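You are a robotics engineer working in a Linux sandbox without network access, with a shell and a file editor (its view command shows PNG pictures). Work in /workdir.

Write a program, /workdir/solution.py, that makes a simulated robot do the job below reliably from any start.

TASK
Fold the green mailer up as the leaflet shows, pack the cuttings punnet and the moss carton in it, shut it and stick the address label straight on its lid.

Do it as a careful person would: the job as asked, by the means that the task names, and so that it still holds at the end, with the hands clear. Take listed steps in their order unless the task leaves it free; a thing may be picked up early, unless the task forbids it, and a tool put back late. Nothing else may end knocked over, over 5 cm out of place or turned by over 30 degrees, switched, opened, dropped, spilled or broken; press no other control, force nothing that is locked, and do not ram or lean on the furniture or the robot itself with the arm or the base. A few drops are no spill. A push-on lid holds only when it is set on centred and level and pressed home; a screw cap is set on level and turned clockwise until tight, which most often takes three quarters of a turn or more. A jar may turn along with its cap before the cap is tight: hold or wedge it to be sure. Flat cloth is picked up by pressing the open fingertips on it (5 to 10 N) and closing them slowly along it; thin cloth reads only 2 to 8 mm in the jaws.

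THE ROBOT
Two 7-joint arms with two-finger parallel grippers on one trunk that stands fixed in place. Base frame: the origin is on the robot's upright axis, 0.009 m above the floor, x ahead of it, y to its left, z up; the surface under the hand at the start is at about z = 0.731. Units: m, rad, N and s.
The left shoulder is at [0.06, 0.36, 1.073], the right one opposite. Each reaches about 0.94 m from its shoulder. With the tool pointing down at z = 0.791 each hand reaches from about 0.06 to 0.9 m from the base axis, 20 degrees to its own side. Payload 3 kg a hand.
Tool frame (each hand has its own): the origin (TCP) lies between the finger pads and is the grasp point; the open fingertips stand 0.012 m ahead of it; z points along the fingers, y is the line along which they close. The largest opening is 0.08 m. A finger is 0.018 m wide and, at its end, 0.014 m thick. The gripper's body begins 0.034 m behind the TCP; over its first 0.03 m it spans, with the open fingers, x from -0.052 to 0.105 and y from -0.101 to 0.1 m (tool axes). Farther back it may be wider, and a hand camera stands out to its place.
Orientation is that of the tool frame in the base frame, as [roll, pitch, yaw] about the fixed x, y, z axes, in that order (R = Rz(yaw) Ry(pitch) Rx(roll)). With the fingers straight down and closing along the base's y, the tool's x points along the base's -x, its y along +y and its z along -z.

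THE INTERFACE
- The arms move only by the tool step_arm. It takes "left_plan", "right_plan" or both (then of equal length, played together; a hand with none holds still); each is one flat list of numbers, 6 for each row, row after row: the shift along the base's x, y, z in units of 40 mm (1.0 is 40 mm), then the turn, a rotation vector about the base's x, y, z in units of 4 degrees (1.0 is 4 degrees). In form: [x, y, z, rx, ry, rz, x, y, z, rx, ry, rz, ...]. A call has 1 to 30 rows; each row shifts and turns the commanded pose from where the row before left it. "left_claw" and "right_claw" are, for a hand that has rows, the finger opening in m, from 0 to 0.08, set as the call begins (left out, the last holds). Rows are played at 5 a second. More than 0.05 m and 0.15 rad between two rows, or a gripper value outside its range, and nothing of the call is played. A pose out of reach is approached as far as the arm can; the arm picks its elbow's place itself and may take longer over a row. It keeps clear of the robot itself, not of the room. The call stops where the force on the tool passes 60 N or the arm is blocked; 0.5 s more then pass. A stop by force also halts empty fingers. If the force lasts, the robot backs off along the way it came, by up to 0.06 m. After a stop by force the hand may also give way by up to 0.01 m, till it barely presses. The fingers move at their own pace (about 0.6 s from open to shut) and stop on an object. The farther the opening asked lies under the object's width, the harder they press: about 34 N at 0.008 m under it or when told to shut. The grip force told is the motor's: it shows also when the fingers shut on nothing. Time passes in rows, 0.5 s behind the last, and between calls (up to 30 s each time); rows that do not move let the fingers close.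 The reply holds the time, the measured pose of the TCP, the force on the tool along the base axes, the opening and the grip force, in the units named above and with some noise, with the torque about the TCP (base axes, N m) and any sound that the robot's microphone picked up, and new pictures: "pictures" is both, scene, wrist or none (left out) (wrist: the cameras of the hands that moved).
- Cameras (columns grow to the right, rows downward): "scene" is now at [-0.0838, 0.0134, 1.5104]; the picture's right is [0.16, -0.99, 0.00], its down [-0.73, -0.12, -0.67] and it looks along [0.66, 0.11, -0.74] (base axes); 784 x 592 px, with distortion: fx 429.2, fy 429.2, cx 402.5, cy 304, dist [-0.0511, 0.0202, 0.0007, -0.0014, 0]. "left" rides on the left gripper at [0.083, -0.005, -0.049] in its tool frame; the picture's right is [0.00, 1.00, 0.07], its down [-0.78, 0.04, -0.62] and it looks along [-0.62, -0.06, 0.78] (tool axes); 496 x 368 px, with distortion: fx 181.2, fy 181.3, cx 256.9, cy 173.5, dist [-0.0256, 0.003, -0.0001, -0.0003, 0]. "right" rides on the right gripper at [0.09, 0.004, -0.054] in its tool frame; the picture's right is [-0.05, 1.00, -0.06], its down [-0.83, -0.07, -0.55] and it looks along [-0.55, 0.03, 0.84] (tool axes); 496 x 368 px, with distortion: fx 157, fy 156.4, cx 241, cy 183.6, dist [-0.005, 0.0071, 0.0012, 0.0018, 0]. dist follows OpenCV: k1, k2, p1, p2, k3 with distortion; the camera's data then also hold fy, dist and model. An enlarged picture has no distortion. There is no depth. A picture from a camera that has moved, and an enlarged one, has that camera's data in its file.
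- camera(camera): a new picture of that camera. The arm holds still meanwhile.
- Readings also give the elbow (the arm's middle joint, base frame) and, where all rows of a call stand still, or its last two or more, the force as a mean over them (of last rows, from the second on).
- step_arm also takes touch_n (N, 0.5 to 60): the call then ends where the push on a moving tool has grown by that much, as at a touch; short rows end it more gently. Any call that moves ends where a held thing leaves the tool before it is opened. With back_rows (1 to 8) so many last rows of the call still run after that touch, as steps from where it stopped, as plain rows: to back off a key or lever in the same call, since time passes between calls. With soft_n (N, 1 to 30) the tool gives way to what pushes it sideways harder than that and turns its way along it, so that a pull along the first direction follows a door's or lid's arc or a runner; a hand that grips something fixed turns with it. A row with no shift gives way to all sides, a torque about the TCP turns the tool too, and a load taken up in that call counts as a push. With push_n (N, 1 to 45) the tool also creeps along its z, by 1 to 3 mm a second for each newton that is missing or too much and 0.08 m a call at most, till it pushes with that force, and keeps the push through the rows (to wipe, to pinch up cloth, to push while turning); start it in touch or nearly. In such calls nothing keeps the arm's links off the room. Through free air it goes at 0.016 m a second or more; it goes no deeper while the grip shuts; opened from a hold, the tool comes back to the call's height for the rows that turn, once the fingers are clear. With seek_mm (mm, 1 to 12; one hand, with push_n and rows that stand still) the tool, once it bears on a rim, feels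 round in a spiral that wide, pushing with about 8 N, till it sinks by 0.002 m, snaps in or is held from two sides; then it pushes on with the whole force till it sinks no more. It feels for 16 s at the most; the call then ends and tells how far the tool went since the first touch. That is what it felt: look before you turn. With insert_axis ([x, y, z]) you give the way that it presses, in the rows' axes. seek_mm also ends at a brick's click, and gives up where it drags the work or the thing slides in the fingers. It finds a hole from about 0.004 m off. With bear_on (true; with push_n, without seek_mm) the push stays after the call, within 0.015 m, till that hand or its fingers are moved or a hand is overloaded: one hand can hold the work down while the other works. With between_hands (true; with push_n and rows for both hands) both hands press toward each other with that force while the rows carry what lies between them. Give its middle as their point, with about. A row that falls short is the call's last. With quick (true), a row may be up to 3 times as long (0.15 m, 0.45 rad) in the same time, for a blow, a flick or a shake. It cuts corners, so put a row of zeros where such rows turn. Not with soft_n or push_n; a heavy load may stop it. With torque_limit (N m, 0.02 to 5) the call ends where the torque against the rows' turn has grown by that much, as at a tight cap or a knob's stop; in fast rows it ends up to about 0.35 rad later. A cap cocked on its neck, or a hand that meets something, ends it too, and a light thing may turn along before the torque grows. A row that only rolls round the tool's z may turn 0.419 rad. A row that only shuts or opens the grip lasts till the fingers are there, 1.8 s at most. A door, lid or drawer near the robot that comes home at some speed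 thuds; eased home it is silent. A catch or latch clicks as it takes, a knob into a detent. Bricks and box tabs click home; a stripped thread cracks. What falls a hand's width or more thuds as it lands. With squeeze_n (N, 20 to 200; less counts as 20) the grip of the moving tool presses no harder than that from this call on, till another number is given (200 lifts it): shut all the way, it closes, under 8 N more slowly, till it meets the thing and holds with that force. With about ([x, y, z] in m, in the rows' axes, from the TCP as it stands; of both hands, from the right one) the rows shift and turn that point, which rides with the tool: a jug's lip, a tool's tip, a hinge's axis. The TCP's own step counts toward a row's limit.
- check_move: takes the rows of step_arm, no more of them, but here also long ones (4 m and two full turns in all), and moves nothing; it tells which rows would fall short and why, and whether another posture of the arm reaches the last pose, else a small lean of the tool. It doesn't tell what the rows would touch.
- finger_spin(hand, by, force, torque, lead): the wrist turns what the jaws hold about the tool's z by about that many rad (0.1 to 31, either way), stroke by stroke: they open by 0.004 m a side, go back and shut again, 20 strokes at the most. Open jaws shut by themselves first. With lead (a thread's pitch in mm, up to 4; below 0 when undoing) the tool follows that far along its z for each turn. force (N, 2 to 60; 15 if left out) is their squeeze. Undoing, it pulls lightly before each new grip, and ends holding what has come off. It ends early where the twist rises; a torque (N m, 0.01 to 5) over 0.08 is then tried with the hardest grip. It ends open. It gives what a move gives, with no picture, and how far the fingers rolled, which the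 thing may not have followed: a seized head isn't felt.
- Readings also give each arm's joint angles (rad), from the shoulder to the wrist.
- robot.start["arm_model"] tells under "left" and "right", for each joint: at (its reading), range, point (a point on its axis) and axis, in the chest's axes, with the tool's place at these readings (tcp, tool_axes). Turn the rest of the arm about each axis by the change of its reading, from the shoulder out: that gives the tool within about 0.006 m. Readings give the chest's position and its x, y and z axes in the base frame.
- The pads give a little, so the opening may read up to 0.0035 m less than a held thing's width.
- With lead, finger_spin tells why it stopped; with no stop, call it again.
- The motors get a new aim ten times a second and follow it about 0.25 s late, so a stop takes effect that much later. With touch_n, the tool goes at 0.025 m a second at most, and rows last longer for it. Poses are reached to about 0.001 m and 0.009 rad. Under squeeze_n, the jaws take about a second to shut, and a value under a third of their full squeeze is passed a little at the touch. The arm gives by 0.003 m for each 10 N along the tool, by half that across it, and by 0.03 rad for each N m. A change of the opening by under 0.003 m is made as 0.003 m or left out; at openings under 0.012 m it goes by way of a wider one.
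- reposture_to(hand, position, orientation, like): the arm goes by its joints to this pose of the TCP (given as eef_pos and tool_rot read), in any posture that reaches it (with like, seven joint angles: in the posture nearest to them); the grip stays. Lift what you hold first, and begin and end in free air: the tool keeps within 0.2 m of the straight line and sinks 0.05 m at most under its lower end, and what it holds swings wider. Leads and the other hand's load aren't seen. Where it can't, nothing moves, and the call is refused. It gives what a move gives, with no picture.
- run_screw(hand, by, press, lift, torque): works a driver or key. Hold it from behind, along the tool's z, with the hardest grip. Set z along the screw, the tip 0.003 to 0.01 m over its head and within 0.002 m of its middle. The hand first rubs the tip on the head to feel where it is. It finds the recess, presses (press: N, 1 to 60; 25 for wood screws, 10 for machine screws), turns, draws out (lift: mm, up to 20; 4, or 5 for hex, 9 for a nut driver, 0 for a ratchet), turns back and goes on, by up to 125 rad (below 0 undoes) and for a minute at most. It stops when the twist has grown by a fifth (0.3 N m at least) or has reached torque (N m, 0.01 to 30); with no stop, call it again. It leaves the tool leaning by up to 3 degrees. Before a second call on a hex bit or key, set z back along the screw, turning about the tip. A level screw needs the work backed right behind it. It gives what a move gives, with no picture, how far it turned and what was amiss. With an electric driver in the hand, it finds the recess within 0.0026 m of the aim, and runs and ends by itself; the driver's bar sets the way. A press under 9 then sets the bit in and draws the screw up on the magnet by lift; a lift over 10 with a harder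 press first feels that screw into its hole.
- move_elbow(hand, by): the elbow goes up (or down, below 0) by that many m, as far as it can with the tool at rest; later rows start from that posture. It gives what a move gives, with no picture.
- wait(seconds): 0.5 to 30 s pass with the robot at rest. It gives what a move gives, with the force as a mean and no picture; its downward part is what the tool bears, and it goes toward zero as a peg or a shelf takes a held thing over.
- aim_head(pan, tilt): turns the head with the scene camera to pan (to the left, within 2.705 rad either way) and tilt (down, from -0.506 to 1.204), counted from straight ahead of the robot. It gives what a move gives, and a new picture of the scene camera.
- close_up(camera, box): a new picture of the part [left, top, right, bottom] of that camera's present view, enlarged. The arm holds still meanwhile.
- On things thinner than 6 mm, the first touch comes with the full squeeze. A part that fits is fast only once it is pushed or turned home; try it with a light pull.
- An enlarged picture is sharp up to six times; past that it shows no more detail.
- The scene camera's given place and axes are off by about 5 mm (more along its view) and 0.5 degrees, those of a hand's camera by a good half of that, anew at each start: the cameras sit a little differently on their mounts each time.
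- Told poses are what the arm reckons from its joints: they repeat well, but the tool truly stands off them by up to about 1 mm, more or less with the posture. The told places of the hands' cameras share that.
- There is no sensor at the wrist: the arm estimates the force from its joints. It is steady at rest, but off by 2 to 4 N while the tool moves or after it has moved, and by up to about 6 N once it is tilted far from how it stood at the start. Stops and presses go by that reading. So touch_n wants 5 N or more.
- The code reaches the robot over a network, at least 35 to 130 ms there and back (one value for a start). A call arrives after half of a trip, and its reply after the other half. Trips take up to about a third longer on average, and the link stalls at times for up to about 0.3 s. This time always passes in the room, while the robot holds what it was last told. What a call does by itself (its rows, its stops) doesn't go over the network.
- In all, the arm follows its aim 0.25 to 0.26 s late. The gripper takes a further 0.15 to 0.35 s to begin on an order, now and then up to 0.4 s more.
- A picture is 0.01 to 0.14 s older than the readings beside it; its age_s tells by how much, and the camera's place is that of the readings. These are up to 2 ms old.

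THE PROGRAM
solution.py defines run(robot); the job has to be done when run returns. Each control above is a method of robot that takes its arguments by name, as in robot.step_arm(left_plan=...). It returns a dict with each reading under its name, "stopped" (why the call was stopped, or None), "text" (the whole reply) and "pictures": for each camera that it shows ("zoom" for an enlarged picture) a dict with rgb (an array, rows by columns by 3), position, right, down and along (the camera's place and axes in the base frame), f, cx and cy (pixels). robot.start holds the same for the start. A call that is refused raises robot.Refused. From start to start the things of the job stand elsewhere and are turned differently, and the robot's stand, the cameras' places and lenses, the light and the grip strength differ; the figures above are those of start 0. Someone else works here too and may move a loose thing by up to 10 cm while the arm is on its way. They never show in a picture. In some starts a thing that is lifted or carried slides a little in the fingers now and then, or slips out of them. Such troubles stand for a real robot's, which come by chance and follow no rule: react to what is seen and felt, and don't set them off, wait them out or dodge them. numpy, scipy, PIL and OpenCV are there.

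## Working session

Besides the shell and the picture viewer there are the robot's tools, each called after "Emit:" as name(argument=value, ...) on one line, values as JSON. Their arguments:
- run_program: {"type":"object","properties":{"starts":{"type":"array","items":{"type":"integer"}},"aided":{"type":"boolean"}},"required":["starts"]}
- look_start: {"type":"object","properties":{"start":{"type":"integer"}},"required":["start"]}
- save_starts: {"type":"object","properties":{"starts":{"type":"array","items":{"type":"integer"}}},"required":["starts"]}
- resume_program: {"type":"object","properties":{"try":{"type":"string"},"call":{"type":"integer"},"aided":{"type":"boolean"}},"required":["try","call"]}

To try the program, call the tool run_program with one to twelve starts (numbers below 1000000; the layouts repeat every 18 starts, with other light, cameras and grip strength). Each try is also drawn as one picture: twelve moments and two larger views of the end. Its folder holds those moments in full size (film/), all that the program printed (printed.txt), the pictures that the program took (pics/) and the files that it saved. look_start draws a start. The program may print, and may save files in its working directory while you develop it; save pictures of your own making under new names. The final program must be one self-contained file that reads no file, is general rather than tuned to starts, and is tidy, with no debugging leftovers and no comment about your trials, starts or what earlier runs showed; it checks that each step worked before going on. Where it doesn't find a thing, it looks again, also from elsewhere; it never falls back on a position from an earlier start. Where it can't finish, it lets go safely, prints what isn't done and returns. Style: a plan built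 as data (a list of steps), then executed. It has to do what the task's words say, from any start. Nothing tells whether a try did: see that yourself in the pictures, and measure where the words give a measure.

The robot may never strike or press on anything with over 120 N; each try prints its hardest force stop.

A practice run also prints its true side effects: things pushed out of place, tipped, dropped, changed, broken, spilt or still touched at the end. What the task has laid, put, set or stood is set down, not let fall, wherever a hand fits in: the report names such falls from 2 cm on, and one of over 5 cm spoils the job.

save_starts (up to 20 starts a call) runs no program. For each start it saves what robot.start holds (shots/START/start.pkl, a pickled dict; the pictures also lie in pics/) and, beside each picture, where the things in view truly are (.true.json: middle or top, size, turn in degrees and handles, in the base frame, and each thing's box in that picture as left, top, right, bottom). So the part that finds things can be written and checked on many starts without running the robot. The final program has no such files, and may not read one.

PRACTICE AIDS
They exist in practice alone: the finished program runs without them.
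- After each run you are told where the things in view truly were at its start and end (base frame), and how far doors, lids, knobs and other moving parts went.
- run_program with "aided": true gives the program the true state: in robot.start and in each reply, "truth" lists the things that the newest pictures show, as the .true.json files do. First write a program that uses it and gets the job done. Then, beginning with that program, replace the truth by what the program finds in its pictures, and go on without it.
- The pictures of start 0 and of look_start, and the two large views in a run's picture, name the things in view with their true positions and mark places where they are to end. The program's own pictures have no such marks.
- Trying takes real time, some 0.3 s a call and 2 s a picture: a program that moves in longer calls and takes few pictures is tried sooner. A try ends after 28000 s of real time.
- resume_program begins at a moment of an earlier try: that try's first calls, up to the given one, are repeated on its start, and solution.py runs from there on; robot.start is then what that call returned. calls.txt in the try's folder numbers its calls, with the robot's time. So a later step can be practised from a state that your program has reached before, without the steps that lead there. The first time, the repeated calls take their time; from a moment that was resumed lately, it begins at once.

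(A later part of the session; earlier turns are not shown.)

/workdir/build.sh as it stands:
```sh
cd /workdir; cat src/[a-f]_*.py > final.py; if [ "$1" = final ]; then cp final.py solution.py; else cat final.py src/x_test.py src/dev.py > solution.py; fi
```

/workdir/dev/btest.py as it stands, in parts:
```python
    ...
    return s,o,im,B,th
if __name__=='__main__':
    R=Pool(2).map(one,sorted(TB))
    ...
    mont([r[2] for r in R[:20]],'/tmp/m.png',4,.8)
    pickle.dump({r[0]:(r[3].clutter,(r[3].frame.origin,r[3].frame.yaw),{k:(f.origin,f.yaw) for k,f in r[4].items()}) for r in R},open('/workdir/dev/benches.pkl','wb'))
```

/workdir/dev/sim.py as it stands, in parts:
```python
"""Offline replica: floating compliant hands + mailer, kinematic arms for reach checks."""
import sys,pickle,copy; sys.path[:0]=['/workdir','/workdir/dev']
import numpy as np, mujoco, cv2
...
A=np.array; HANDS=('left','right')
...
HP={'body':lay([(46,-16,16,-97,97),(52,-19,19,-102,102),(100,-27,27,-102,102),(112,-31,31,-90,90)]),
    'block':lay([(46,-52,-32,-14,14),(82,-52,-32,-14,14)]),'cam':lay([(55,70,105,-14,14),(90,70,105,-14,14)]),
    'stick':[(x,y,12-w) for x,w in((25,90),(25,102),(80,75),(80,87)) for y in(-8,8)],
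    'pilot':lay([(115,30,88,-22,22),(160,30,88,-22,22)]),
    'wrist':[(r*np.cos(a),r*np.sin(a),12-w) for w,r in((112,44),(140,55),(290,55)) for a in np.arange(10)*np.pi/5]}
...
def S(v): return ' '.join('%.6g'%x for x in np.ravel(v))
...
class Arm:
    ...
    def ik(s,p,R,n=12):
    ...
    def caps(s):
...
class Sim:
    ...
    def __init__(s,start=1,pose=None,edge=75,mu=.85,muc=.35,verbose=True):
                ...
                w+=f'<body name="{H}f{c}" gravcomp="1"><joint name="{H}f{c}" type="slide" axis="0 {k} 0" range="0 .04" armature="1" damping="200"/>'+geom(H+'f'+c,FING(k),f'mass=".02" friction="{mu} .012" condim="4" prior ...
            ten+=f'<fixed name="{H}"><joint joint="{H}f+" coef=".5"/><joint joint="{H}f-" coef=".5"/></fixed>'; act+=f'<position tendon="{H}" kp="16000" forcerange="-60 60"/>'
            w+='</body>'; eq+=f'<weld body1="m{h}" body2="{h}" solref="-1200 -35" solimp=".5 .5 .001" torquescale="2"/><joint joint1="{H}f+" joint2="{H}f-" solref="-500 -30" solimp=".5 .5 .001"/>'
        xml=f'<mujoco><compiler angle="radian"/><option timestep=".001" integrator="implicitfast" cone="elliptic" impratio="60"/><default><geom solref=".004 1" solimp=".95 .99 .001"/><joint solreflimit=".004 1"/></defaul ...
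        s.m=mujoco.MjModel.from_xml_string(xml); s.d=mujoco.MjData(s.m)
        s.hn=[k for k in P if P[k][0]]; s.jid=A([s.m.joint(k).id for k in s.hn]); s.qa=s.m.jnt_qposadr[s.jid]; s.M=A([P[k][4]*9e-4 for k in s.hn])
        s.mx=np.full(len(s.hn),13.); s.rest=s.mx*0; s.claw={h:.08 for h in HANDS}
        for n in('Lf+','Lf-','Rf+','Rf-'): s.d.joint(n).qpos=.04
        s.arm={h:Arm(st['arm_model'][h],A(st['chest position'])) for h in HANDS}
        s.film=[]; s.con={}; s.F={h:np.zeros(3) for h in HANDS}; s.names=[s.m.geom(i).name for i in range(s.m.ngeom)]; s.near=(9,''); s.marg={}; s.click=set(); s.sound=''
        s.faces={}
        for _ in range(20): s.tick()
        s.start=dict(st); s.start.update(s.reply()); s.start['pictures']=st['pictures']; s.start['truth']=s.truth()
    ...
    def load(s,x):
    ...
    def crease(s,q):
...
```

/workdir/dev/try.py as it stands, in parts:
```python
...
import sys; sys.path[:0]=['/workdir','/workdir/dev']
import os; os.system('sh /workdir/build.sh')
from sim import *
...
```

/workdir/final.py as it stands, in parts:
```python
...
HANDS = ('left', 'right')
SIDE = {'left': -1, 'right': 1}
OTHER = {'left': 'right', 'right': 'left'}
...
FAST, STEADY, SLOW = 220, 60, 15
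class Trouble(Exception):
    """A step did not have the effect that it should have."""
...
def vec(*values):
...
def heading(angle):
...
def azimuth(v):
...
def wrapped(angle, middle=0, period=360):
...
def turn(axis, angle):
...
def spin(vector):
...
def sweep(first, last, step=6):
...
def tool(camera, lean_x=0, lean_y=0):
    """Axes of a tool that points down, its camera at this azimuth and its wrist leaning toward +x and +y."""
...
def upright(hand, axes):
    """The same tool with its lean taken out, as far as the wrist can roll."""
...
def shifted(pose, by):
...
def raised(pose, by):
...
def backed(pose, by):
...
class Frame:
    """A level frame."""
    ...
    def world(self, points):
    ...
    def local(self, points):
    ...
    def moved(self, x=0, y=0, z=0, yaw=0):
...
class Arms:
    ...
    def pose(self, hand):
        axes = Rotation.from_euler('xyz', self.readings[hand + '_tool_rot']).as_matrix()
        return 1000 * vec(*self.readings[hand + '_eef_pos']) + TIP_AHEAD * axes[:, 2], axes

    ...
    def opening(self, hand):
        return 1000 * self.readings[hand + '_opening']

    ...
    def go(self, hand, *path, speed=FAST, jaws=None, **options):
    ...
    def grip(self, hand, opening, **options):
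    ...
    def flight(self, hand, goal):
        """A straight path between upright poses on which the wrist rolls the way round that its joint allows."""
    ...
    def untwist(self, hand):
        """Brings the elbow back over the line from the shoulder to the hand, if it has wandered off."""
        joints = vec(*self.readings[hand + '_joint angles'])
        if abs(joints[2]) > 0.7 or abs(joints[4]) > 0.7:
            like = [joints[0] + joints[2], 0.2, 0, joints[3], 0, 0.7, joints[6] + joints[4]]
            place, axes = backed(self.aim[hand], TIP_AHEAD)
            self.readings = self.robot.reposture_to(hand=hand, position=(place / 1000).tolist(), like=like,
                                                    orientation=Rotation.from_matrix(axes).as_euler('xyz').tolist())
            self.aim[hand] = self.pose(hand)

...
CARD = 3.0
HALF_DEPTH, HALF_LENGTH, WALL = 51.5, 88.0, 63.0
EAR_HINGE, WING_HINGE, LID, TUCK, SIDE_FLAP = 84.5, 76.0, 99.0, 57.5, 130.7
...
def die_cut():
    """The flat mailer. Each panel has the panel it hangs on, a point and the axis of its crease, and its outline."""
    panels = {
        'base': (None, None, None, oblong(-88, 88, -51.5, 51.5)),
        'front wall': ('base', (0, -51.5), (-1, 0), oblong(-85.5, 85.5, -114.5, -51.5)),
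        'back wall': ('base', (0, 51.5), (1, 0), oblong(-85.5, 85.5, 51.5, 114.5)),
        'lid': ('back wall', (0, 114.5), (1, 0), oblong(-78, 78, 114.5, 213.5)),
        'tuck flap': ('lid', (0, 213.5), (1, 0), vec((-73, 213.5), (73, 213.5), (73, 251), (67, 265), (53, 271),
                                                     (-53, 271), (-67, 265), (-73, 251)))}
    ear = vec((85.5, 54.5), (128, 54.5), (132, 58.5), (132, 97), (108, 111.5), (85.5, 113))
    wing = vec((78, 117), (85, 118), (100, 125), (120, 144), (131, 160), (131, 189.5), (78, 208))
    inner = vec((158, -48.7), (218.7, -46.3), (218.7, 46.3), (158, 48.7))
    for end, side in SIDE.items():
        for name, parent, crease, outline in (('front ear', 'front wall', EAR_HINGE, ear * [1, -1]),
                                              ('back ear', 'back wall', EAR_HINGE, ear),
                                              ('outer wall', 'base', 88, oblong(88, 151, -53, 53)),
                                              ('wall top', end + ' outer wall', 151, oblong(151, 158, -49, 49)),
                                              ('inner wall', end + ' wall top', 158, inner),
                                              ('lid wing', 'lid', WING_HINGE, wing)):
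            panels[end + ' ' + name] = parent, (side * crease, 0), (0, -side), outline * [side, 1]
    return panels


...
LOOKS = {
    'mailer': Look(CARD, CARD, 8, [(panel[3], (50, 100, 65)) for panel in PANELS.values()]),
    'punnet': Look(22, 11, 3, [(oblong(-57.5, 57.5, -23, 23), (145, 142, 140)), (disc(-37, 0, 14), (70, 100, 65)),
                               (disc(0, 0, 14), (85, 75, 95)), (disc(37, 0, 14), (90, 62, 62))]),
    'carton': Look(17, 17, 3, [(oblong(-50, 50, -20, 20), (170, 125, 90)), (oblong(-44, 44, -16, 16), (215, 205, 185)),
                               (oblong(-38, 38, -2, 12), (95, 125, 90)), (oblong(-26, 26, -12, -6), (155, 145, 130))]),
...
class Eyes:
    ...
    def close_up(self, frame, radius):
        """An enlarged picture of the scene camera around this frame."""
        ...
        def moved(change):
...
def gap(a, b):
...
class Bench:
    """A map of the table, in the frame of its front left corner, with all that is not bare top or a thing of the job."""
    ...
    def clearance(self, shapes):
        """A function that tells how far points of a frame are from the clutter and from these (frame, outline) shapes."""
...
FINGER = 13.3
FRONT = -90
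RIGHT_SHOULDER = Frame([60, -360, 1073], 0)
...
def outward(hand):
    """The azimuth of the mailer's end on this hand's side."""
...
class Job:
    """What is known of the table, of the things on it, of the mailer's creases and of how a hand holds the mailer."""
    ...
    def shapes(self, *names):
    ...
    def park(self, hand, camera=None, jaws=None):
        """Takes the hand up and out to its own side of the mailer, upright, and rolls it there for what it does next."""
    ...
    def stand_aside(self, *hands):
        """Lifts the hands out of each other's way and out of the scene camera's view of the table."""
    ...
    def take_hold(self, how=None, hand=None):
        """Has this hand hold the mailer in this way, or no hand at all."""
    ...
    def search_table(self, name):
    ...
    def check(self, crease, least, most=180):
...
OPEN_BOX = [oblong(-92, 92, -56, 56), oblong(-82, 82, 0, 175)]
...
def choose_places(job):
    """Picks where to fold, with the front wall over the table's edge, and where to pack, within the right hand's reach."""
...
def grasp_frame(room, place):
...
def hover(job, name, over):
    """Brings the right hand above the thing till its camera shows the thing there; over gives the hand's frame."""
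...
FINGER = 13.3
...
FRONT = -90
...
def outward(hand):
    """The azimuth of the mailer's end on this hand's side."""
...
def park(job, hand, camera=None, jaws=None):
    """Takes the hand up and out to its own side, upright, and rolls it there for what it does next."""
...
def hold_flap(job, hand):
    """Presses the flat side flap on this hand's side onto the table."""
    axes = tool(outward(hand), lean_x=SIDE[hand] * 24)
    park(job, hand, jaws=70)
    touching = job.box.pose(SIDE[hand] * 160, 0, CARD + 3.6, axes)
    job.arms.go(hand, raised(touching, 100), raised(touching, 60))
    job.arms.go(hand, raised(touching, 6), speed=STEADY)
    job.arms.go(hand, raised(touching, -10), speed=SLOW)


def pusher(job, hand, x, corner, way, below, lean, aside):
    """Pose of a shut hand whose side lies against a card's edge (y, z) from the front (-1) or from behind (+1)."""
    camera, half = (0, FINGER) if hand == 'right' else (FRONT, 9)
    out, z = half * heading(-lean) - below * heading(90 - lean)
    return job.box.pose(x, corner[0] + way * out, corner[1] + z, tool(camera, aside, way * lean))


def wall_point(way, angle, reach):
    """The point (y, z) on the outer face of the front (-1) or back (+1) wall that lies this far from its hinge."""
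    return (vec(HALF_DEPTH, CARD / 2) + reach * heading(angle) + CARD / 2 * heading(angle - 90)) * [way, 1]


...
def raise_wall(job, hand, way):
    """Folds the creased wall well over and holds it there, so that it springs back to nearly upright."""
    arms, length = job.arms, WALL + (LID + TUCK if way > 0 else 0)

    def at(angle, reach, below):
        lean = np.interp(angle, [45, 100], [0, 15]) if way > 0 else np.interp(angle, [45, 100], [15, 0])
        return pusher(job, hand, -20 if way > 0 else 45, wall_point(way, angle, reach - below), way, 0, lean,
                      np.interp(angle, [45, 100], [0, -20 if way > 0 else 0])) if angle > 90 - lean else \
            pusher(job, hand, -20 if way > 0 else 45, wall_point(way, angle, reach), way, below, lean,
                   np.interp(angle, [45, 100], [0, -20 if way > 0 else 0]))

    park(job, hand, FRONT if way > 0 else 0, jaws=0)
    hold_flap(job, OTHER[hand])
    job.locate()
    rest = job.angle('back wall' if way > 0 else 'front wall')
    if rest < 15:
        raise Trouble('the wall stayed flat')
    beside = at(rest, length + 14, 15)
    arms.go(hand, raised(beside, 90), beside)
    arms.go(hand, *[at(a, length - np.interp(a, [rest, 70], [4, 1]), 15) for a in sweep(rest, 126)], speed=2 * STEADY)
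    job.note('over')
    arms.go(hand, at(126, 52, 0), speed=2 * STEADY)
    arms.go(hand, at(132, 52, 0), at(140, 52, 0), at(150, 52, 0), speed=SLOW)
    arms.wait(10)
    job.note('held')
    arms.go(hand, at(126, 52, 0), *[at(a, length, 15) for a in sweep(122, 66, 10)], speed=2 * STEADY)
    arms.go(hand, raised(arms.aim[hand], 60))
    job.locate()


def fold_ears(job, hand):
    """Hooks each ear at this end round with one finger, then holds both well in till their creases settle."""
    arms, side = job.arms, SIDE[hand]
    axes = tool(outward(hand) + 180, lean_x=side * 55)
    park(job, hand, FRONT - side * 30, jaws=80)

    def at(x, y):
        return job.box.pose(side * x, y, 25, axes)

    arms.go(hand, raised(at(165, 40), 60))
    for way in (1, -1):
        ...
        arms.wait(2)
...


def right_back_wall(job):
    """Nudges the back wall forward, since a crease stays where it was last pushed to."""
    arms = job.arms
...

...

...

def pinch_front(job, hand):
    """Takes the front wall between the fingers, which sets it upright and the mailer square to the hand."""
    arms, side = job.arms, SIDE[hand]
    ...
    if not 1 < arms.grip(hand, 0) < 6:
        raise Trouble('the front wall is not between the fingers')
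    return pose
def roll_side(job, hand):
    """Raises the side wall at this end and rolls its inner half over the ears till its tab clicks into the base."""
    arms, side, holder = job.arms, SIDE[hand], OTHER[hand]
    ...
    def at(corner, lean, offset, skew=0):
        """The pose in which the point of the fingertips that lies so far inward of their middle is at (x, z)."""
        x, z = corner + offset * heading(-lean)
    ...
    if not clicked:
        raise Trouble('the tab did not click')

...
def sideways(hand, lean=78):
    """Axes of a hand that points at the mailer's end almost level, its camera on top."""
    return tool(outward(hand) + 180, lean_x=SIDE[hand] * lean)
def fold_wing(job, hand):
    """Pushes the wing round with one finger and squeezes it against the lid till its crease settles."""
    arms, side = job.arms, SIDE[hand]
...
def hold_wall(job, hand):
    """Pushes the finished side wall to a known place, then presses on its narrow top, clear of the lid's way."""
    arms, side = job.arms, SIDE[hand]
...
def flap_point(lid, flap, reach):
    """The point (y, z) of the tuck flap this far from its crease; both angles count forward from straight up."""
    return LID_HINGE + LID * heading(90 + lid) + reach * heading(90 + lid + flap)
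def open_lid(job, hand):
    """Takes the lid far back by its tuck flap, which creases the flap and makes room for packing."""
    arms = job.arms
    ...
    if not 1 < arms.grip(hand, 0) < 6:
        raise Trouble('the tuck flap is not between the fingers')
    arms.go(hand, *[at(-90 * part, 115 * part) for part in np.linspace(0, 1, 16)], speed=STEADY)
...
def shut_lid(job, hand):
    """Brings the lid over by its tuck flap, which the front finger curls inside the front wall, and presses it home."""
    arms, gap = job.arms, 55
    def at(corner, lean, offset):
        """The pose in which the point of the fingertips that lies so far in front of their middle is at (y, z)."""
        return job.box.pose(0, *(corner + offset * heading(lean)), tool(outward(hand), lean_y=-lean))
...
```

```bash
cd /workdir && cat > src/e_steps.py <<'E'


# ---------------------------------------------------------------- holding the mailer

def sideways(hand, lean=78):
    """Axes of a hand that points at the mailer's end almost level, its camera on top."""
    return tool(outward(hand) + 180, lean_x=SIDE[hand] * lean)


def hold_panel(job, hand, y):
    """Presses a flat panel onto the table with a hand that leans back, out of the other one's way."""
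    touching = job.box.pose(SIDE[hand] * 28, y, CARD + 5.5, tool(FRONT, lean_y=38))
    job.arms.go(hand, raised(touching, 40))
    job.arms.go(hand, raised(touching, 6), speed=STEADY)
    job.arms.go(hand, raised(touching, -8), speed=SLOW)


def hold_base(job, hand):
    job.park(hand, FRONT, jaws=70)
    hold_panel(job, hand, 15)


def hold_back_wall(job, hand):
    hold_panel(job, hand, 78)


def hold_flap(job, hand):
    """Presses the flat side flap on this hand's side onto the table."""
    job.park(hand, jaws=70)
    touching = job.box.pose(SIDE[hand] * 160, 0, CARD + 3.6, tool(outward(hand), lean_x=SIDE[hand] * 24))
    job.arms.go(hand, raised(touching, 100), raised(touching, 60))
    job.arms.go(hand, raised(touching, 6), speed=STEADY)
    job.arms.go(hand, raised(touching, -10), speed=SLOW)


def hold_front(job, hand):
    """Takes the front wall between the fingers, which sets it upright and the mailer square to the hand."""
    arms, side = job.arms, SIDE[hand]
    job.park(OTHER[hand], FRONT)
    job.park(hand, jaws=44)
    job.look()
    pose = job.box.pose(side * 35, -HALF_DEPTH, 47, tool(outward(hand), side * 42))
    wide = shifted(pose, job.box.axes @ [0, -8, 0])
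    arms.go(hand, raised(backed(wide, 40), 50), backed(wide, 40))
    arms.go(hand, wide, speed=STEADY)
    arms.go(hand, pose, speed=SLOW, jaws=16)
    if not 1 < arms.grip(hand, 0) < 6:
        raise Trouble('the front wall is not between the fingers')


def shove(job, hand, distance):
    """Pushes the box along by its side wall with both fingertips, which also sets it square to the hand."""
    def at(x, z):
        return job.box.pose(SIDE[hand] * x, -8, z, sideways(hand))

    job.arms.go(hand, at(113, 89), at(113, 59), jaws=54)
    job.box = job.box.moved(-SIDE[hand] * distance)
    job.arms.go(hand, at(91.5, 59), speed=STEADY / 2)
    job.arms.go(hand, at(97, 59), at(97, 81), speed=STEADY)


def hold_end(job, hand):
    """Pushes the finished side wall to a known place, then presses on its narrow top, clear of the lid's way."""
    job.look()
    shove(job, hand, 5)
    touching = job.box.pose(SIDE[hand] * 83, -8, 75, sideways(hand))
    job.arms.go(hand, raised(touching, 6), speed=STEADY)
    job.arms.go(hand, raised(touching, -8), speed=SLOW)


# ---------------------------------------------------------------- folding

LID_HINGE = vec(52.5, 64.5)
SETTLING = 10
WAY = {'front wall': -1, 'back wall': 1}


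def pusher(job, hand, x, corner, way, below, lean, aside):
    """Pose of a shut hand whose side lies against a card's edge (y, z) from the front (-1) or from behind (+1)."""
    camera, half = (0, FINGER) if hand == 'right' else (FRONT, 9)
    if hand == 'right':
        aside = max(aside, np.interp(gap(job.box.moved(x, corner[0]), RIGHT_SHOULDER), [760, 860], [0, 22]))
    out, z = half * heading(-lean) - below * heading(90 - lean)
    return job.box.pose(x, corner[0] + way * out, corner[1] + z, tool(camera, aside, way * lean))


def wall_point(way, angle, reach):
    """The point (y, z) on the outer face of the front (-1) or back (+1) wall that lies this far from its hinge."""
    return (vec(HALF_DEPTH, CARD / 2) + reach * heading(angle) + CARD / 2 * heading(angle - 90)) * [way, 1]


def scoop(job, hand, wall, angle):
    """Lifts the overhanging front edge with the side of the fingers, so that the mailer bends at this wall's crease."""
    arms, hinge = job.arms, vec(-WAY[wall] * HALF_DEPTH, 0)
    edge = wall_point(1, job.angles['front wall'], WALL) - hinge
    first = azimuth(edge)

    def at(bend, overlap):
        corner = ((np.linalg.norm(edge) - overlap) * heading(bend) + hinge) * [-1, 1]
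        return pusher(job, hand, 62, corner, -1, 15, 15 + corner[1] / 20, 8 if wall == 'back wall' else 0)

    arms.go(hand, raised(at(first, -14), 110), at(first, -14))
    arms.go(hand, *[at(bend, 5) for bend in sweep(first, angle)], speed=STEADY)
    arms.wait(4)
    arms.go(hand, *[at(bend, 5) for bend in sweep(angle, first + 20, 10)], at(first + 15, -20), speed=2 * STEADY)
    arms.go(hand, raised(arms.aim[hand], 50))


def crease_walls(job, hand):
    """Gives the front and the back wall a first bend, so that a finger can get under them."""
    walls = dict.fromkeys(WAY, (0, 55))
    job.park(hand, jaws=0)
    job.look(walls)
    if job.angles['front wall'] < 25:
        scoop(job, hand, 'front wall', 75)
        job.look(walls)
        job.check('front wall', 25)
    if job.angles['back wall'] < 15:
        job.take_hold(hold_back_wall, OTHER[hand])
        job.look(walls)
        scoop(job, hand, 'back wall', 77)
    job.take_hold(hold_flap, hand)
    job.park(OTHER[hand], FRONT, jaws=0)
    job.look(walls)
    job.check('back wall', 15)


def raise_wall(job, hand, wall):
    """Folds the creased wall well over and holds it there, so that it springs back to nearly upright."""
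    arms, way = job.arms, WAY[wall]
    length, x, leans, aside = (WALL + LID + TUCK, -20, (0, 15), -20) if way > 0 else (WALL, 45, (15, 0), 0)

    def at(angle, reach, below):
        lean = np.interp(angle, [45, 100], leans)
        if angle > 90 - lean:
            reach, below = reach - below, 0
        return pusher(job, hand, x, wall_point(way, angle, reach), way, below, lean, np.interp(angle, [45, 100], [0, aside]))

    job.park(hand, FRONT if way > 0 else None, jaws=0)
    job.look({wall: (0, 100)})
    job.check(wall, 15)
    rest = job.angles[wall]
    beside = at(min(rest, 50), length + 14, 15)
    arms.go(hand, raised(beside, 90), beside)
    arms.go(hand, *[at(a, length - np.interp(a, [min(rest, 50), 70], [4, 1]), 15) for a in sweep(min(rest, 50), 126)],
            at(126, 52, 0), speed=2 * STEADY)
    arms.go(hand, at(132, 52, 0), at(140, 52, 0), at(150, 52, 0), speed=SLOW)
    arms.wait(SETTLING)
    arms.go(hand, at(126, 52, 0), *[at(a, length, 15) for a in sweep(122, 66, 10)], speed=2 * STEADY)
    arms.go(hand, raised(arms.aim[hand], 60))
    job.park(hand)
    job.look({wall: (20, 100)})
    job.check(wall, 68)


def fold_ears(job, hand):
    """Hooks each ear at this end round with one finger, then holds both well in till their creases settle."""
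    arms, side, ears = job.arms, SIDE[hand], (hand + ' front ear', hand + ' back ear')

    def at(x, y):
        return job.box.pose(side * x, y, 25, sideways(hand, 55))

    job.park(hand, FRONT - side * 30, jaws=80)
    job.look()
    arms.go(hand, raised(at(152, 40), 60))
    for way in (1, -1):
        arms.go(hand, at(150, way * 40), jaws=80)
        arms.go(hand, at(120, way * 40), speed=STEADY)
        arms.go(hand, at(118, way * 30), at(113, way * 16), at(102, way * 7), speed=STEADY / 2, jaws=26)
        arms.wait(2)
        arms.go(hand, at(150, way * 16), speed=2 * STEADY)
    arms.go(hand, at(150, 0), jaws=80)
    arms.go(hand, at(116, 0), speed=STEADY)
    arms.go(hand, at(100, 0), at(60, 0), speed=STEADY / 2, jaws=52)
    arms.wait(SETTLING)
    arms.go(hand, at(100, 0), speed=STEADY / 2, jaws=30)
    arms.go(hand, at(150, 0), raised(at(150, 0), 60))
    job.look(dict.fromkeys(ears, (0, 110)))
    for ear in ears:
        job.check(ear, 70)


def right_back_wall(job, hand):
    """Nudges the back wall forward, since a crease stays where it was last pushed to."""
    arms = job.arms

    def at(angle):
        return pusher(job, hand, -20, wall_point(1, angle, WALL + LID + TUCK), 1, 20, 0, 0)

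    job.park(hand, FRONT, jaws=0)
    arms.go(hand, raised(arms.aim[hand], 110), raised(at(58), 90), at(58))
    arms.go(hand, *map(at, sweep(58, 94)), *map(at, sweep(94, 76)), speed=2 * STEADY)
    arms.go(hand, raised(at(76), 60))
    job.angles['back wall'] = 86


def roll_side(job, hand):
    """Raises the side wall at this end and rolls its inner half over the ears till its tab clicks into the base."""
    arms, side, holder = job.arms, SIDE[hand], OTHER[hand]
    job.look({'front wall': (85, 95)})
    box, flat = job.box, arms.aim[holder]

    def at(corner, lean, offset, skew=0):
        """The pose in which the point of the fingertips that lies so far inward of their middle is at (x, z)."""
        x, z = corner + offset * heading(-lean)
        return box.pose(side * x, -20 - skew / 2, z, tool(FRONT - side * skew, side * lean))

    def lifting(angle, overlap):
        lean = np.interp(angle, [0, 30], [10, 20])
        edge = vec(HALF_LENGTH, 0) + (SIDE_FLAP - overlap) * heading(angle)
        corner = edge - np.interp(angle, [0, 90], [14, 20]) * heading(90 - lean)
        return at(np.maximum(corner, [0, 6.5]), lean, FINGER, np.interp(angle, [40, 80], [15, 0]))

    def rolling(angle):
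        hinge = vec(HALF_LENGTH, WALL + CARD / 2) + 7 * heading(90 + angle / 2)
        corner = hinge + np.interp(angle, [120, 160], [37, 32]) * heading(90 + angle) + CARD / 2 * heading(angle)
        lean = np.interp(angle, [100, 180], [20, 0])
        jaws = (HALF_LENGTH + CARD / 2 - corner[0]) / heading(lean)[0] if angle > 90 else 47
        return at(corner, lean, jaws / 2 + np.interp(angle, [20, 70], [FINGER, 0])), jaws

    pivot, tilt = box.world([-side * HALF_LENGTH, 0, 0]), spin(box.axes @ [0, -side * 4.5, 0])
    arms.go(holder, (pivot + tilt @ (flat[0] - pivot), tilt @ flat[1]), speed=SLOW)
    arms.go(hand, raised(lifting(9, -14), 60), jaws=0)
    arms.go(hand, lifting(9, -14), speed=STEADY)
    arms.go(hand, *[lifting(a, 4) for a in sweep(9, 30)], speed=STEADY)
    arms.move({hand: [lifting(a, 4) for a in sweep(33, 100)], holder: [flat]}, STEADY)
    arms.go(hand, rolling(10)[0], jaws=47)
    arms.go(hand, *[rolling(a)[0] for a in sweep(10, 100)], speed=STEADY / 2)
    arms.heard = ''
    for angle in (120, 135, 150, 160, 170, 180):
        pose, jaws = rolling(angle)
        arms.go(hand, pose, pose, speed=STEADY, jaws=jaws if angle < 180 else 0)
    arms.grip(hand, 0)
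    arms.grip(hand, 30)
    arms.go(hand, raised(pose, 55), speed=2 * STEADY)
    if 'click' not in arms.heard:
        raise Trouble('the tab did not click')
    arms.grip(hand, 0)
    arms.go(hand, raised(pose, 40), speed=STEADY)
    arms.go(hand, raised(pose, 28), speed=SLOW)
    arms.go(hand, raised(pose, 70))
    job.angles.update({hand + ' ' + crease: 90 for crease in ('outer wall', 'wall top', 'inner wall')})


def fold_wing(job, hand):
    """Pushes the wing round with one finger and squeezes it against the lid till its crease settles."""
    arms, side, wing = job.arms, SIDE[hand], hand + ' lid wing'

    def at(angle):
        reach = 44 if angle <= 90 else 44 - FINGER
        x, y = vec(WING_HINGE, LID_HINGE[0] + 2) + reach * heading(-angle) + CARD / 2 * heading(90 - angle)
        jaws = 52 if angle < 120 else LID_HINGE[0] + 2 + CARD / 2 - y
        axes = sideways(hand, np.interp(angle, [45, 120], [68, 78]))
        return job.box.pose(side * (x + 2), y + jaws / 2 + (FINGER if angle <= 90 else 0), 100, axes), jaws

    job.park(hand, FRONT - side * 30, jaws=52)
    job.look()
    behind = shifted(at(0)[0], job.box.axes @ [0, 14, 0])
    arms.go(hand, backed(behind, 90), backed(behind, 30))
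    arms.go(hand, behind, speed=2 * STEADY)
    arms.go(hand, *[at(a)[0] for a in (*sweep(0, 90), *sweep(91, 119))], speed=STEADY / 2)
    for angle in (135, 150, 165, 140, 119):
        pose, jaws = at(angle)
        arms.go(hand, pose, pose, speed=STEADY, jaws=jaws)
        if angle > 160:
            arms.wait(SETTLING)
    arms.go(hand, backed(pose, 50), speed=STEADY)
    job.look({wing: (0, 120)})
    job.check(wing, 80)


def draw_near(job, hand):
    """Pushes the box along the table's edge to the packing place."""
    distance = job.box.local(job.packing.origin)[0] - 10
    if distance > 10:
        job.park(OTHER[hand])
        job.look()
        shove(job, hand, distance)


def flap_point(lid, flap, reach):
    """The point (y, z) of the tuck flap this far from its crease; both angles count forward from straight up."""
    return LID_HINGE + LID * heading(90 + lid) + reach * heading(90 + lid + flap)


def open_lid(job, hand):
    """Takes the lid far back by its tuck flap, which creases the flap and makes room for packing."""
    arms = job.arms

    def at(part):
        lid, flap = rest + part * ((-90, 115) - rest)
        point = flap_point(lid, flap, 38)
        return job.box.pose(SIDE[hand] * 20, *point, tool(outward(hand), lean_y=-lid - flap))

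    job.park(hand, jaws=50)
    job.look()
    rest = vec(job.angles['lid'] + job.angles['back wall'] - 90, job.angles['tuck flap'])
    arms.go(hand, raised(arms.aim[hand], 100), backed(at(0), 45))
    arms.go(hand, at(0), speed=STEADY)
    if not 1 < arms.grip(hand, 0) < 6:
        raise Trouble('the tuck flap is not between the fingers')
    arms.go(hand, *map(at, np.linspace(0, 1, 16)), speed=STEADY)
    arms.wait(SETTLING)
    arms.go(hand, *map(at, np.linspace(1, 0.6, 7)), speed=STEADY)
    job.angles.update({'lid': -54, 'tuck flap': 68})
    arms.grip(hand, 40)
    arms.go(hand, backed(arms.aim[hand], 45))
    job.park(hand)
    job.look({'lid': (-70, 0), 'tuck flap': (0, 90)})
    job.check('lid', -90, -35)


def shut_lid(job, hand):
    """Brings the lid over by its tuck flap, which the front finger curls inside the front wall, and presses it home."""
    arms, jaws = job.arms, 55

    def at(corner, lean, offset):
        """The pose in which the point of the fingertips that lies so far in front of their middle is at (y, z)."""
        return job.box.pose(0, *(corner + offset * heading(lean)), tool(outward(hand), lean_y=-lean))

    def curling(lid):
        flap = np.interp(lid, [-30, 40], [62, 112])
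        outer = FINGER if lid + flap < 90 else 0
        corner = flap_point(lid, flap, 31 + outer) + CARD / 2 * heading(lid + flap)
        return at(corner, np.interp(lid, [0, 40], [0, 15]), jaws / 2 + outer)

    job.park(hand, jaws=jaws)
    job.look({'lid': (-70, 90), 'tuck flap': (40, 100)})
    job.take_hold(hold_end, OTHER[hand])
    behind = shifted(curling(-75), job.box.axes @ [0, 25, 0])
    arms.go(hand, raised(arms.aim[hand], 80), raised(behind, 90))
    arms.go(hand, behind, speed=2 * STEADY)
    arms.go(hand, *map(curling, sweep(-75, 66, 4)), speed=STEADY)
    for opening, lean, corner in ((63, 8, (10.9, 84.7)), (71, 2, (9.5, 81.8))):
        arms.go(hand, at(vec(*corner), lean, -opening / 2), speed=SLOW, jaws=opening)
    job.take_hold()
    home = at(vec(6, WALL + CARD), 0, -opening / 2)
    arms.go(hand, home, raised(home, -6), speed=SLOW)
    arms.wait(SETTLING)
    arms.go(hand, raised(home, 14), speed=SLOW)
    job.park(hand)
    job.angles.update(dict.fromkeys(('lid', 'tuck flap'), 90))
    job.look({'lid': (30, 90)})
    job.check('lid', 84)


# ---------------------------------------------------------------- packing and labelling

LABEL_PLACE = vec(22, 0, WALL + CARD)
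PEELING = tool(180, lean_y=-57)


def pack(job, hand, name):
    """Takes the thing by its long sides and sets it down in the middle of the box, on what is there already."""
    arms, height = job.arms, LOOKS[name].height
    room = job.bench.clearance(job.shapes('feeder') + [(job.box, part) for part in OPEN_BOX])
    place = hover(job, name, lambda seen: grasp_frame(room, seen))
    frame = grasp_frame(room, place)
    grasp = frame.pose(0, 0, height - 12, tool(0))
    arms.go(hand, raised(grasp, 20))
    if arms.go(hand, grasp, speed=STEADY / 2, touch_n=8):
        raise Trouble('the fingers came down on something')
    arms.grip(hand, 0, squeeze_n=20)
    width = arms.grip(hand, 0)
    if not 30 < width < 52:
        raise Trouble('the %s is not between the fingers' % name)
    floor = CARD + sum(LOOKS[below].height for below in job.packed)
    goal = job.box.pose(-frame.local(place.origin)[0], 2, max(22, floor + height - 12), tool(outward(hand)))
    over = job.box.pose(150, 0, 108, tool(outward(hand)))
    arms.go(hand, frame.pose(0, 0, 108, tool(0)), speed=2 * STEADY, carrying=True)
    arms.go(hand, *arms.flight(hand, raised(goal, 130)), raised(goal, 70), speed=2 * STEADY, carrying=True)
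    arms.go(hand, raised(goal, 10), speed=STEADY / 2, carrying=True)
    arms.go(hand, goal, speed=SLOW, carrying=True)
    arms.grip(hand, width + 8)
    arms.go(hand, raised(goal, 70), speed=STEADY)
    arms.go(hand, raised(goal, 140), squeeze_n=200)
    job.packed.append(name)
    job.look({'lid': (-75, -30)})


def stick_label(job, hand):
    """Peels the label off its feeder and lays it on the lid; the other hand pins it so that it leaves the fingers."""
    arms, helper = job.arms, OTHER[hand]
    job.park(hand)
    job.look()
    job.stand_aside(helper)
    feeder = job.places['feeder'].moved(z=LOOKS['feeder'].height)
    label = job.eyes.find(job.eyes.close_up(feeder, 130), 'label', feeder, (40, 40))
    if label is None:
        job.search_table('feeder')
        raise Trouble('the label is not where it was seen')
    arms.go(hand, *arms.flight(hand, label.pose(0, -70, 110, tool(180))), label.pose(0, -65, 60, PEELING), jaws=28)
    arms.go(hand, label.pose(0, -58, 6, PEELING), speed=STEADY)
    arms.go(hand, label.pose(0, -27, 6, PEELING), speed=STEADY / 2)
    arms.grip(hand, 0)
    arms.go(hand, *[label.pose(0, y, z, PEELING) for y, z in ((-32, 12), (-42, 27), (-60, 50))], speed=SLOW)
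    lid = job.box.moved(*LABEL_PLACE)
    arms.go(hand, raised(arms.aim[hand], 30), lid.pose(0, -14, 90, PEELING), lid.pose(0, -14, 60, PEELING), speed=2 * STEADY)
    job.park(helper, jaws=0)
    arms.go(hand, *[lid.pose(0, y, z, PEELING) for y, z in ((-14, 44), (-16, 35), (-21, 24), (-25, 14))], speed=SLOW)
    pin = lid.pose(-2, 27, 5, turn('z', 40) @ tool(0, 35))
    arms.go(helper, (lid.world([130, 90, 85]), pin[1]), raised(pin, 30))
    arms.go(helper, raised(pin, 5), speed=STEADY)
    arms.go(helper, raised(pin, -6), speed=SLOW)
    arms.grip(hand, 8)
    arms.go(hand, lid.pose(0, -29, 16, PEELING), lid.pose(0, -60, 16, PEELING), speed=SLOW)
    arms.go(hand, lid.pose(0, -90, 60, PEELING))
    job.park(hand)
    arms.go(helper, raised(pin, 60))


def press_label(job, hand):
    """Dabs the label down all over, and sees that it lies straight on a shut lid."""
    def seen():
        job.park(hand, jaws=0)
        job.look()
        lid = job.box.moved(z=LABEL_PLACE[2])
        label = job.eyes.find(job.eyes.close_up(lid, 130), 'label', lid, (70, 40))
        if label is None:
            raise Trouble('the label is not on the lid')
        return label

    arms, label = job.arms, seen()
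    arms.go(hand, label.pose(0, 0, 60, tool(outward(hand))))
    for y, x in itertools.product((24, 0, -24), (0, -16, 16)):
        dab = label.pose(x, y, 0, tool(outward(hand)))
        arms.go(hand, raised(dab, 5), speed=STEADY)
        arms.go(hand, raised(dab, -6), raised(dab, 5), speed=SLOW)
    if abs(wrapped(seen().yaw - job.box.yaw)) > 8:
        raise Trouble('the label is not straight')
    job.check('lid', 84)
E
cat > src/f_plan.py <<'E'


# ---------------------------------------------------------------- the plan

# A step: what it is called, what does it with which arguments, and how which hand holds the mailer meanwhile.
Step = namedtuple('Step', 'name action arguments hold', defaults=[(), ()])
PLAN = [
    Step('find the things', survey),
    Step('choose where to work', choose_places),
    Step('make room at the punnet', make_room, ['punnet']),
    Step('make room at the carton', make_room, ['carton']),
    Step('bring the mailer to the edge', bring_to_edge),
    Step('tune the cameras', tune_cameras),
    Step('crease the front and back walls', crease_walls, ['right'], (hold_base, 'left')),
    Step('raise the back wall', raise_wall, ['left', 'back wall'], (hold_flap, 'right')),
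    Step('raise the front wall', raise_wall, ['right', 'front wall'], (hold_flap, 'left')),
    Step('fold the right ears in', fold_ears, ['right'], (hold_flap, 'left')),
    Step('fold the left ears in', fold_ears, ['left'], (hold_flap, 'right')),
    Step('set the back wall upright', right_back_wall, ['left'], (hold_flap, 'right')),
    Step('roll the right wall in', roll_side, ['right'], (hold_front, 'left')),
    Step('roll the left wall in', roll_side, ['left'], (hold_front, 'right')),
    Step('fold the left wing', fold_wing, ['left'], (hold_front, 'right')),
    Step('fold the right wing', fold_wing, ['right'], (hold_end, 'left')),
    Step('draw the box near', draw_near, ['left']),
    Step('fold the tuck flap', open_lid, ['right'], (hold_end, 'left')),
    Step('pack the punnet', pack, ['right', 'punnet'], (hold_end, 'left')),
    Step('pack the carton', pack, ['right', 'carton'], (hold_end, 'left')),
    Step('shut the lid', shut_lid, ['right']),
    Step('stick the label on', stick_label, ['left']),
    Step('press the label down', press_label, ['right']),
]
TRIES = 3


def withdraw(job):
    """Lets go of the mailer with the working hand, then with the holding one, and takes both out of the way."""
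    hands = (OTHER[job.hold[1]], job.hold[1]) if job.hold else HANDS
    low = [hand for hand in hands if job.box and job.box.local(job.arms.aim[hand][0])[2] < 240]
    job.hold = None
    for move, hand in [*itertools.product((job.let_go, job.park), low), *itertools.product([job.stand_aside], hands)]:
        try:
            move(hand)
        except (Trouble, job.robot.Refused) as trouble:
            print('The %s hand is hindered: %s' % (hand, trouble))


def attempt(job, step):
    for _ in range(TRIES):
        try:
            job.take_hold(*step.hold)
            step.action(job, *step.arguments)
            return True
        except (Trouble, job.robot.Refused) as trouble:
            print('Could not %s: %s' % (step.name, trouble))
            withdraw(job)
    return False


def run(robot):
    job = Job(robot)
    for index, step in enumerate(PLAN):
        if not attempt(job, step):
            print('Not done: ' + ', '.join(left.name for left in PLAN[index:]) + '.')
            return
    job.stand_aside(*HANDS)
    print('The mailer is folded, packed, shut and labelled.')
E
cat > dev/dry.py <<'E'
"""Kinematics-only run of the whole plan: reach, joint margins, arm spacing, hand-to-feeder room. python3 dev/dry.py 0,1,2 [v]"""
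import sys,os,pickle,time; sys.path[:0]=['/workdir','/workdir/dev']
os.environ['OPENBLAS_NUM_THREADS']='1'; os.system('sh /workdir/build.sh')
import sim; from sim import Arm,A,HP,Rot,rod,truth0
import final as S; from final import *
from multiprocessing import Pool
cv2.setNumThreads(1)
BN=pickle.load(open('/workdir/dev/benches.pkl','rb'))
def dense(v):
    v=A(v,float); return np.unique(np.vstack([a+(v-a)*t for a in v for t in(0,.17,.33,.5)]).round(),axis=0)
PTS={k:dense(v) for k,v in HP.items()}; ALL=np.vstack(list(PTS.values())); WHO=sum(([k]*len(v) for k,v in PTS.items()),[])
def boxd(f,p,lo,hi):
    q=f.local(p); d=np.maximum(A(lo)-q,q-A(hi)); d=np.linalg.norm(np.maximum(d,0),axis=1)+np.minimum(d.max(1),0); return round(d.min()),WHO[d.argmin()]
class Dry:
    Refused=sim.Refused
    def __init__(s,n):
        st=s.st=pickle.load(open(f'/workdir/shots/{n}/start.pkl','rb')); s.clutter,tb,th=BN[n]; s.tb=Frame(*tb); s.th={k.replace('label','feeder'):Frame(*v) for k,v in th.items()}
        s.clutter[:262,:243]=0; s.clutter[:196,243:380]=0
        s.arm={h:Arm(st['arm_model'][h],A(st['chest position'])) for h in HANDS}; s.aim={h:(A(st[h+'_eef_pos']),Rot.from_euler('xyz',st[h+'_tool_rot']).as_matrix()) for h in HANDS}
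        s.claw=dict.fromkeys(HANDS,.08); s.t=0; s.calls=0; s.step=''; s.reset(); s.start=s.reply()
    def reset(s): s.marg={}; s.near=(9,''); s.fd=(999,''); s.wall=(999,''); s.rep=[]; s.trunk=999
    def reply(s,stopped=None):
        r={'stopped':stopped,'text':'click','time_s':s.t}; s.calls+=1
        for h in HANDS: r.update({h+'_eef_pos':s.aim[h][0],h+'_tool_rot':Rot.from_matrix(s.aim[h][1]).as_euler('xyz'),h+'_force':[0,0,0],h+'_opening':max(s.claw[h],.044 if 'pack' in s.step else .003),h+'_joint angles':s.arm[h].q})
        return r
    def step_arm(s,left_plan=None,right_plan=None,left_claw=None,right_claw=None,touch_n=None,**kw):
        rows={h:A(p).reshape(-1,6) for h,p in zip(HANDS,(left_plan,right_plan)) if p is not None}
        for h,c in zip(HANDS,(left_claw,right_claw)):
            if c is not None: assert h in rows and 0<=c<=.08; s.claw[h]=c
        n=len(next(iter(rows.values()))); assert n<=30; s.t+=.6+n*.2
        for i in range(n):
            for h,r in rows.items():
                assert np.linalg.norm(r[i,:3])<=1.25 and np.linalg.norm(r[i,3:])<=2.14
                s.aim[h]=s.aim[h][0]+r[i,:3]*.04*(.41 if touch_n==6 else 1),spin(r[i,3:]*4)@s.aim[h][1]
                a=s.arm[h]; e=a.ik(*s.aim[h]); mg=np.minimum(a.q-a.rg[:,0],a.rg[:,1]-a.q)
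                s.marg[h]=min(s.marg.get(h,(9,0)),(round(float(mg.min() if e<.002 else -e),3),int(mg.argmin())+1))
                p=1000*s.aim[h][0]+ALL@s.aim[h][1].T
                s.fd=min(s.fd,boxd(s.th['feeder'],p,(-60,-14,0),(60,104,75)),boxd(s.th['feeder'],p,(-26,-38,70),(26,0,76)))
                s.wall=min(s.wall,boxd(s.tb,p,(-900,505,0),(2000,900,900)),boxd(s.tb,p,(460,330,0),(1400,900,140)),boxd(s.tb,p,(460,380,0),(1400,900,285)))
                s.trunk=min(s.trunk,p[:,0].min())
            cl,cr=(s.arm[h].caps() for h in HANDS)
            pl,pr=(A([np.linspace(v[0],v[1],7) for v in c.values()]) for c in(cl,cr)); rr=A([v[2] for v in cl.values()])
            D=np.linalg.norm(pl[:,None,:,None]-pr[None,:,None],axis=-1).min((2,3))-rr[:,None]-rr; ia,ib=np.unravel_index(D.argmin(),D.shape)
            s.near=min(s.near,(round(float(D.min()),3),list(cl)[ia]+'/'+list(cl)[ib]))
        return s.reply('touch' if touch_n==6 else None)
    def wait(s,seconds): s.t+=seconds; return s.reply()
    def reposture_to(s,hand,position,orientation,like):
        a=s.arm[hand]; s.rep.append(hand[0]); a.q=np.clip(like,*a.rg.T); a.ik(*s.aim[hand],n=60); return s.reply()
REST={'front wall':[0,39,39,39,39,83],'back wall':[0,0,0,24,24,85]}
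def one(n):
    r=Dry(n); job=Job(r); out=[]; rest={k:list(v) for k,v in REST.items()}
    class E:
        errors={}
        take=close_up=lambda *a,**k:None
        table=lambda *a:r.tb
        def find(s,p,name,area,ext,**k): return r.th[name] if ext[0]>200 else area
        def fit(s,p,box,ang,lee,calibrate=False): return box,ang,1
    job.eyes=E(); job.search=lambda name,*a:r.th[name]
    def look(worked=None,**k):
        for c in worked or {}:
            job.angles[c]=(rest[c] or [90]).pop(0) if c in rest else 95 if 'ear' in c or 'wing' in c else job.angles[c]
    job.look=look
    def init(s,*a): s.frame,s.clutter=r.tb,r.clutter
    Bench.__init__=init; sl=slide
    def logged(job,hand,frames,*a):
        out.append('    slide %s %s'%(hand,' > '.join('%.0f,%.0f,%.0f'%(*r.tb.local(f.origin)[:2],f.yaw) for f in (frames[0],frames[len(frames)//2],frames[-1])))); sl(job,hand,frames,*a)
    S.slide=logged
    if hasattr(S,'DRY'): S.DRY(job)
    for st in PLAN:
        r.step=st.name; r.reset(); t0=time.time()
        try: job.take_hold(*st.hold); st.action(job,*st.arguments)
        except Trouble as e: out.append('  TROUBLE %s %s'%(st.name,e)); break
        w=[f'{h[0]}{v}' for h,v in r.marg.items() if v[0]<.06]+[f'near{r.near}']*(r.near[0]<.012)+[f'feeder{r.fd}']*(r.fd[0]<12)+[f'wall{r.wall}']*(r.wall[0]<15)+['rep'+''.join(r.rep)]*bool(r.rep)+['x%.0f'%r.trunk]*int(r.trunk<170)+['%.0fs cpu'%(time.time()-t0)]*(time.time()-t0>8)
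        if w: out.append('  %s: %s'%(st.name,' '.join(w).replace("'",'').replace(', ',',')))
    return '%d station %.0f,%.0f,%.0f (%.0f) pack +%.0f (%.0f) %.0fs %d calls\n'%(n,*r.tb.local(job.station.origin)[:2],job.station.yaw-r.tb.yaw,gap(job.station,RIGHT_SHOULDER),gap(job.station,job.packing),gap(job.packing,RIGHT_SHOULDER),r.t,r.calls)+'\n'.join(l for l in out if len(sys.argv)>2 or 'slide ' not in l)
if __name__=='__main__':
    for o in Pool(2,maxtasksperchild=1).imap(one,eval('[%s]'%sys.argv[1]) if sys.argv[1]!='all' else range(18)): print(o.rstrip())
E
time python3 dev/dry.py 1,2,0,5 v
```

```text
1 station 230,76,0 (658) pack +0 (658) 708s 345 calls
    slide right 584,55,-202 > 582,45,-202 > 590,33,-197
    slide left 119,97,81 > 120,82,81 > 110,76,78
  crease the front and back walls: near(0.006,side-/body)
  stick the label on: l(-0.07,6) repl x100
2 station 215,64,0 (875) pack +190 (723) 716s 350 calls
    slide right 598,70,-177 > 608,69,-182 > 617,58,-182
    slide left 146,163,121 > 104,121,103 > 95,64,99
  crease the front and back walls: x159
  shut the lid: r(-0.06,4)
  stick the label on: l(-0.091,5) feeder(-6,cam) repl x91
0 station 240,76,0 (773) pack +130 (690) 723s 349 calls
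    slide left 117,193,142 > 240,70,196 > 343,70,244
    slide left 158,222,64 > 118,133,88 > 120,76,103
  tune the cameras: repl
  shut the lid: r(-0.055,4)
  stick the label on: l(0.03,4) repl x162
5 station 220,76,-6 (789) pack +115 (688) 731s 352 calls
    slide right 488,169,-72 > 450,61,-152 > 668,39,-192
  make room at the punnet: feeder(-1,cam) 9s cpu
    slide left 187,85,12 > 290,63,54 > 339,63,84
  bring the mailer to the edge: repr
  tune the cameras: repl
  crease the front and back walls: near(0.008,side-/body)
  shut the lid: r(-0.018,4)
  stick the label on: l(-0.06,6) repl x109
real	0m23.234s
user	0m35.059s
sys	0m0.383s
```

```bash
cd /workdir && cat > /tmp/scan.py <<'E'
import sys; sys.path[:0]=['/workdir','/workdir/dev']
from dry import *
def one(n):
    r=Dry(n); job=Job(r); job.places={k:v for k,v in r.th.items() if k!='mailer'}; job.box=r.th['mailer']
    job.bench=Bench.__new__(Bench); job.bench.frame,job.bench.clutter=r.tb,r.clutter; choose_places(job); B=job.packing
    o='%2d box %.0f,%.0f lab %.0f,%.0f,%.0f '%(n,*B.origin[:2],*r.th['feeder'].origin[:2],r.th['feeder'].yaw+90)
    for hand,cam in (('left',180),('left',0),('right',0),('right',180)):
        r=Dry(n); job=Job(r); job.box=B; a=job.arms; job.stand_aside(hand); L=r.th['feeder'].moved(z=75); P=tool(cam,lean_y=-57); lid=B.moved(22,0,66)
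        r.reset(); a.go(hand,*a.flight(hand,L.pose(0,-70,110,tool(cam))),L.pose(0,-65,60,P),L.pose(0,-58,6,P),L.pose(0,-27,6,P),L.pose(0,-60,80,P)); m1=r.marg[hand]
        r.reset(); a.go(hand,lid.pose(0,-14,90,P),lid.pose(0,-25,14,P),lid.pose(0,-50,16,P)); m2=r.marg[hand]
        o+='| %5.2f/%d %5.2f/%d '%(*m1,*m2)
    return o
for o in Pool(2).imap(one,range(18)): print(o)
E
python3 /tmp/scan.py
```

```text
 0 box 512,161 lab 699,-26,12 |  0.72/4  0.48/4 | -0.02/2  0.06/7 | -0.02/6  0.04/6 | -0.04/6 -0.00/6 
 1 box 465,158 lab 491,-254,9 |  0.60/4  0.21/5 | -0.12/2 -0.07/2 | -0.28/4 -0.18/4 | -0.25/4 -0.16/4 
 2 box 448,250 lab 593,98,21 |  0.63/4  0.14/4 | -0.15/7  0.14/7 | -0.01/6  0.18/6 | -0.02/6 -0.03/2 
 3 box 455,203 lab 535,-141,-19 |  0.61/4  0.14/4 | -0.01/7 -0.17/4 |  0.45/4  0.52/4 | -0.06/7  0.52/4 
 4 box 513,262 lab 687,115,37 |  0.72/4  0.32/4 |  0.11/7  0.32/4 | -0.02/6  0.01/6 | -0.02/6  0.01/6 
 5 box 472,191 lab 543,-83,19 |  0.61/4  0.23/4 | -0.11/7 -0.05/2 |  0.04/5  0.36/5 | -0.48/7 -0.34/2 
 6 box 444,211 lab 586,-29,13 |  0.65/4  0.22/4 | -0.07/7 -0.01/7 |  0.33/5  0.58/5 | -0.07/6 -0.01/6 
 7 box 548,125 lab 639,-115,-10 |  0.69/4  0.36/5 | -0.01/7 -0.08/6 |  0.68/4  0.76/4 | -0.04/7 -0.03/2 
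 8 box 442,210 lab 612,47,-2 |  0.59/5  0.17/4 | -0.02/6 -0.15/6 |  0.66/4  0.95/4 | -0.02/7 -0.06/2 
 9 box 409,187 lab 472,-237,-31 |  0.58/4  0.08/4 | -0.00/7 -0.14/4 |  0.18/4  0.29/4 |  0.05/7  0.29/4 
10 box 407,234 lab 580,-35,11 |  0.63/4  0.09/4 | -0.06/7 -0.01/7 |  0.36/5  0.60/5 | -0.07/6 -0.02/7 
11 box 474,188 lab 545,-132,-20 |  0.60/5  0.14/5 | -0.01/7 -0.17/6 |  0.51/4  0.58/4 | -0.05/7  0.58/4 
12 box 402,236 lab 483,-60,-12 |  0.52/4 -0.03/4 | -0.09/7 -0.21/4 |  0.46/4  0.57/4 | -0.04/7  0.57/4 
13 box 475,186 lab 601,-139,18 |  0.67/4  0.27/4 | -0.10/2 -0.06/2 | -0.14/6 -0.08/6 | -0.15/6 -0.10/6 
14 box 408,235 lab 554,48,0 |  0.57/4  0.08/4 | -0.22/7 -0.09/6 |  0.61/4  0.82/4 | -0.05/7 -0.02/7 
15 box 370,254 lab 457,-6,-12 |  0.43/4 -0.04/4 | -0.09/7 -0.17/3 |  0.47/4  0.65/4 | -0.01/7  0.65/4 
16 box 512,138 lab 566,-281,1 |  0.66/4  0.42/5 | -0.08/2 -0.04/2 | -0.01/5  0.19/5 | -0.18/6 -0.12/6 
17 box 473,177 lab 579,-179,-4 |  0.65/4  0.29/4 | -0.02/7  0.13/7 |  0.40/5  0.48/4 | -0.58/7 -0.34/2 
```

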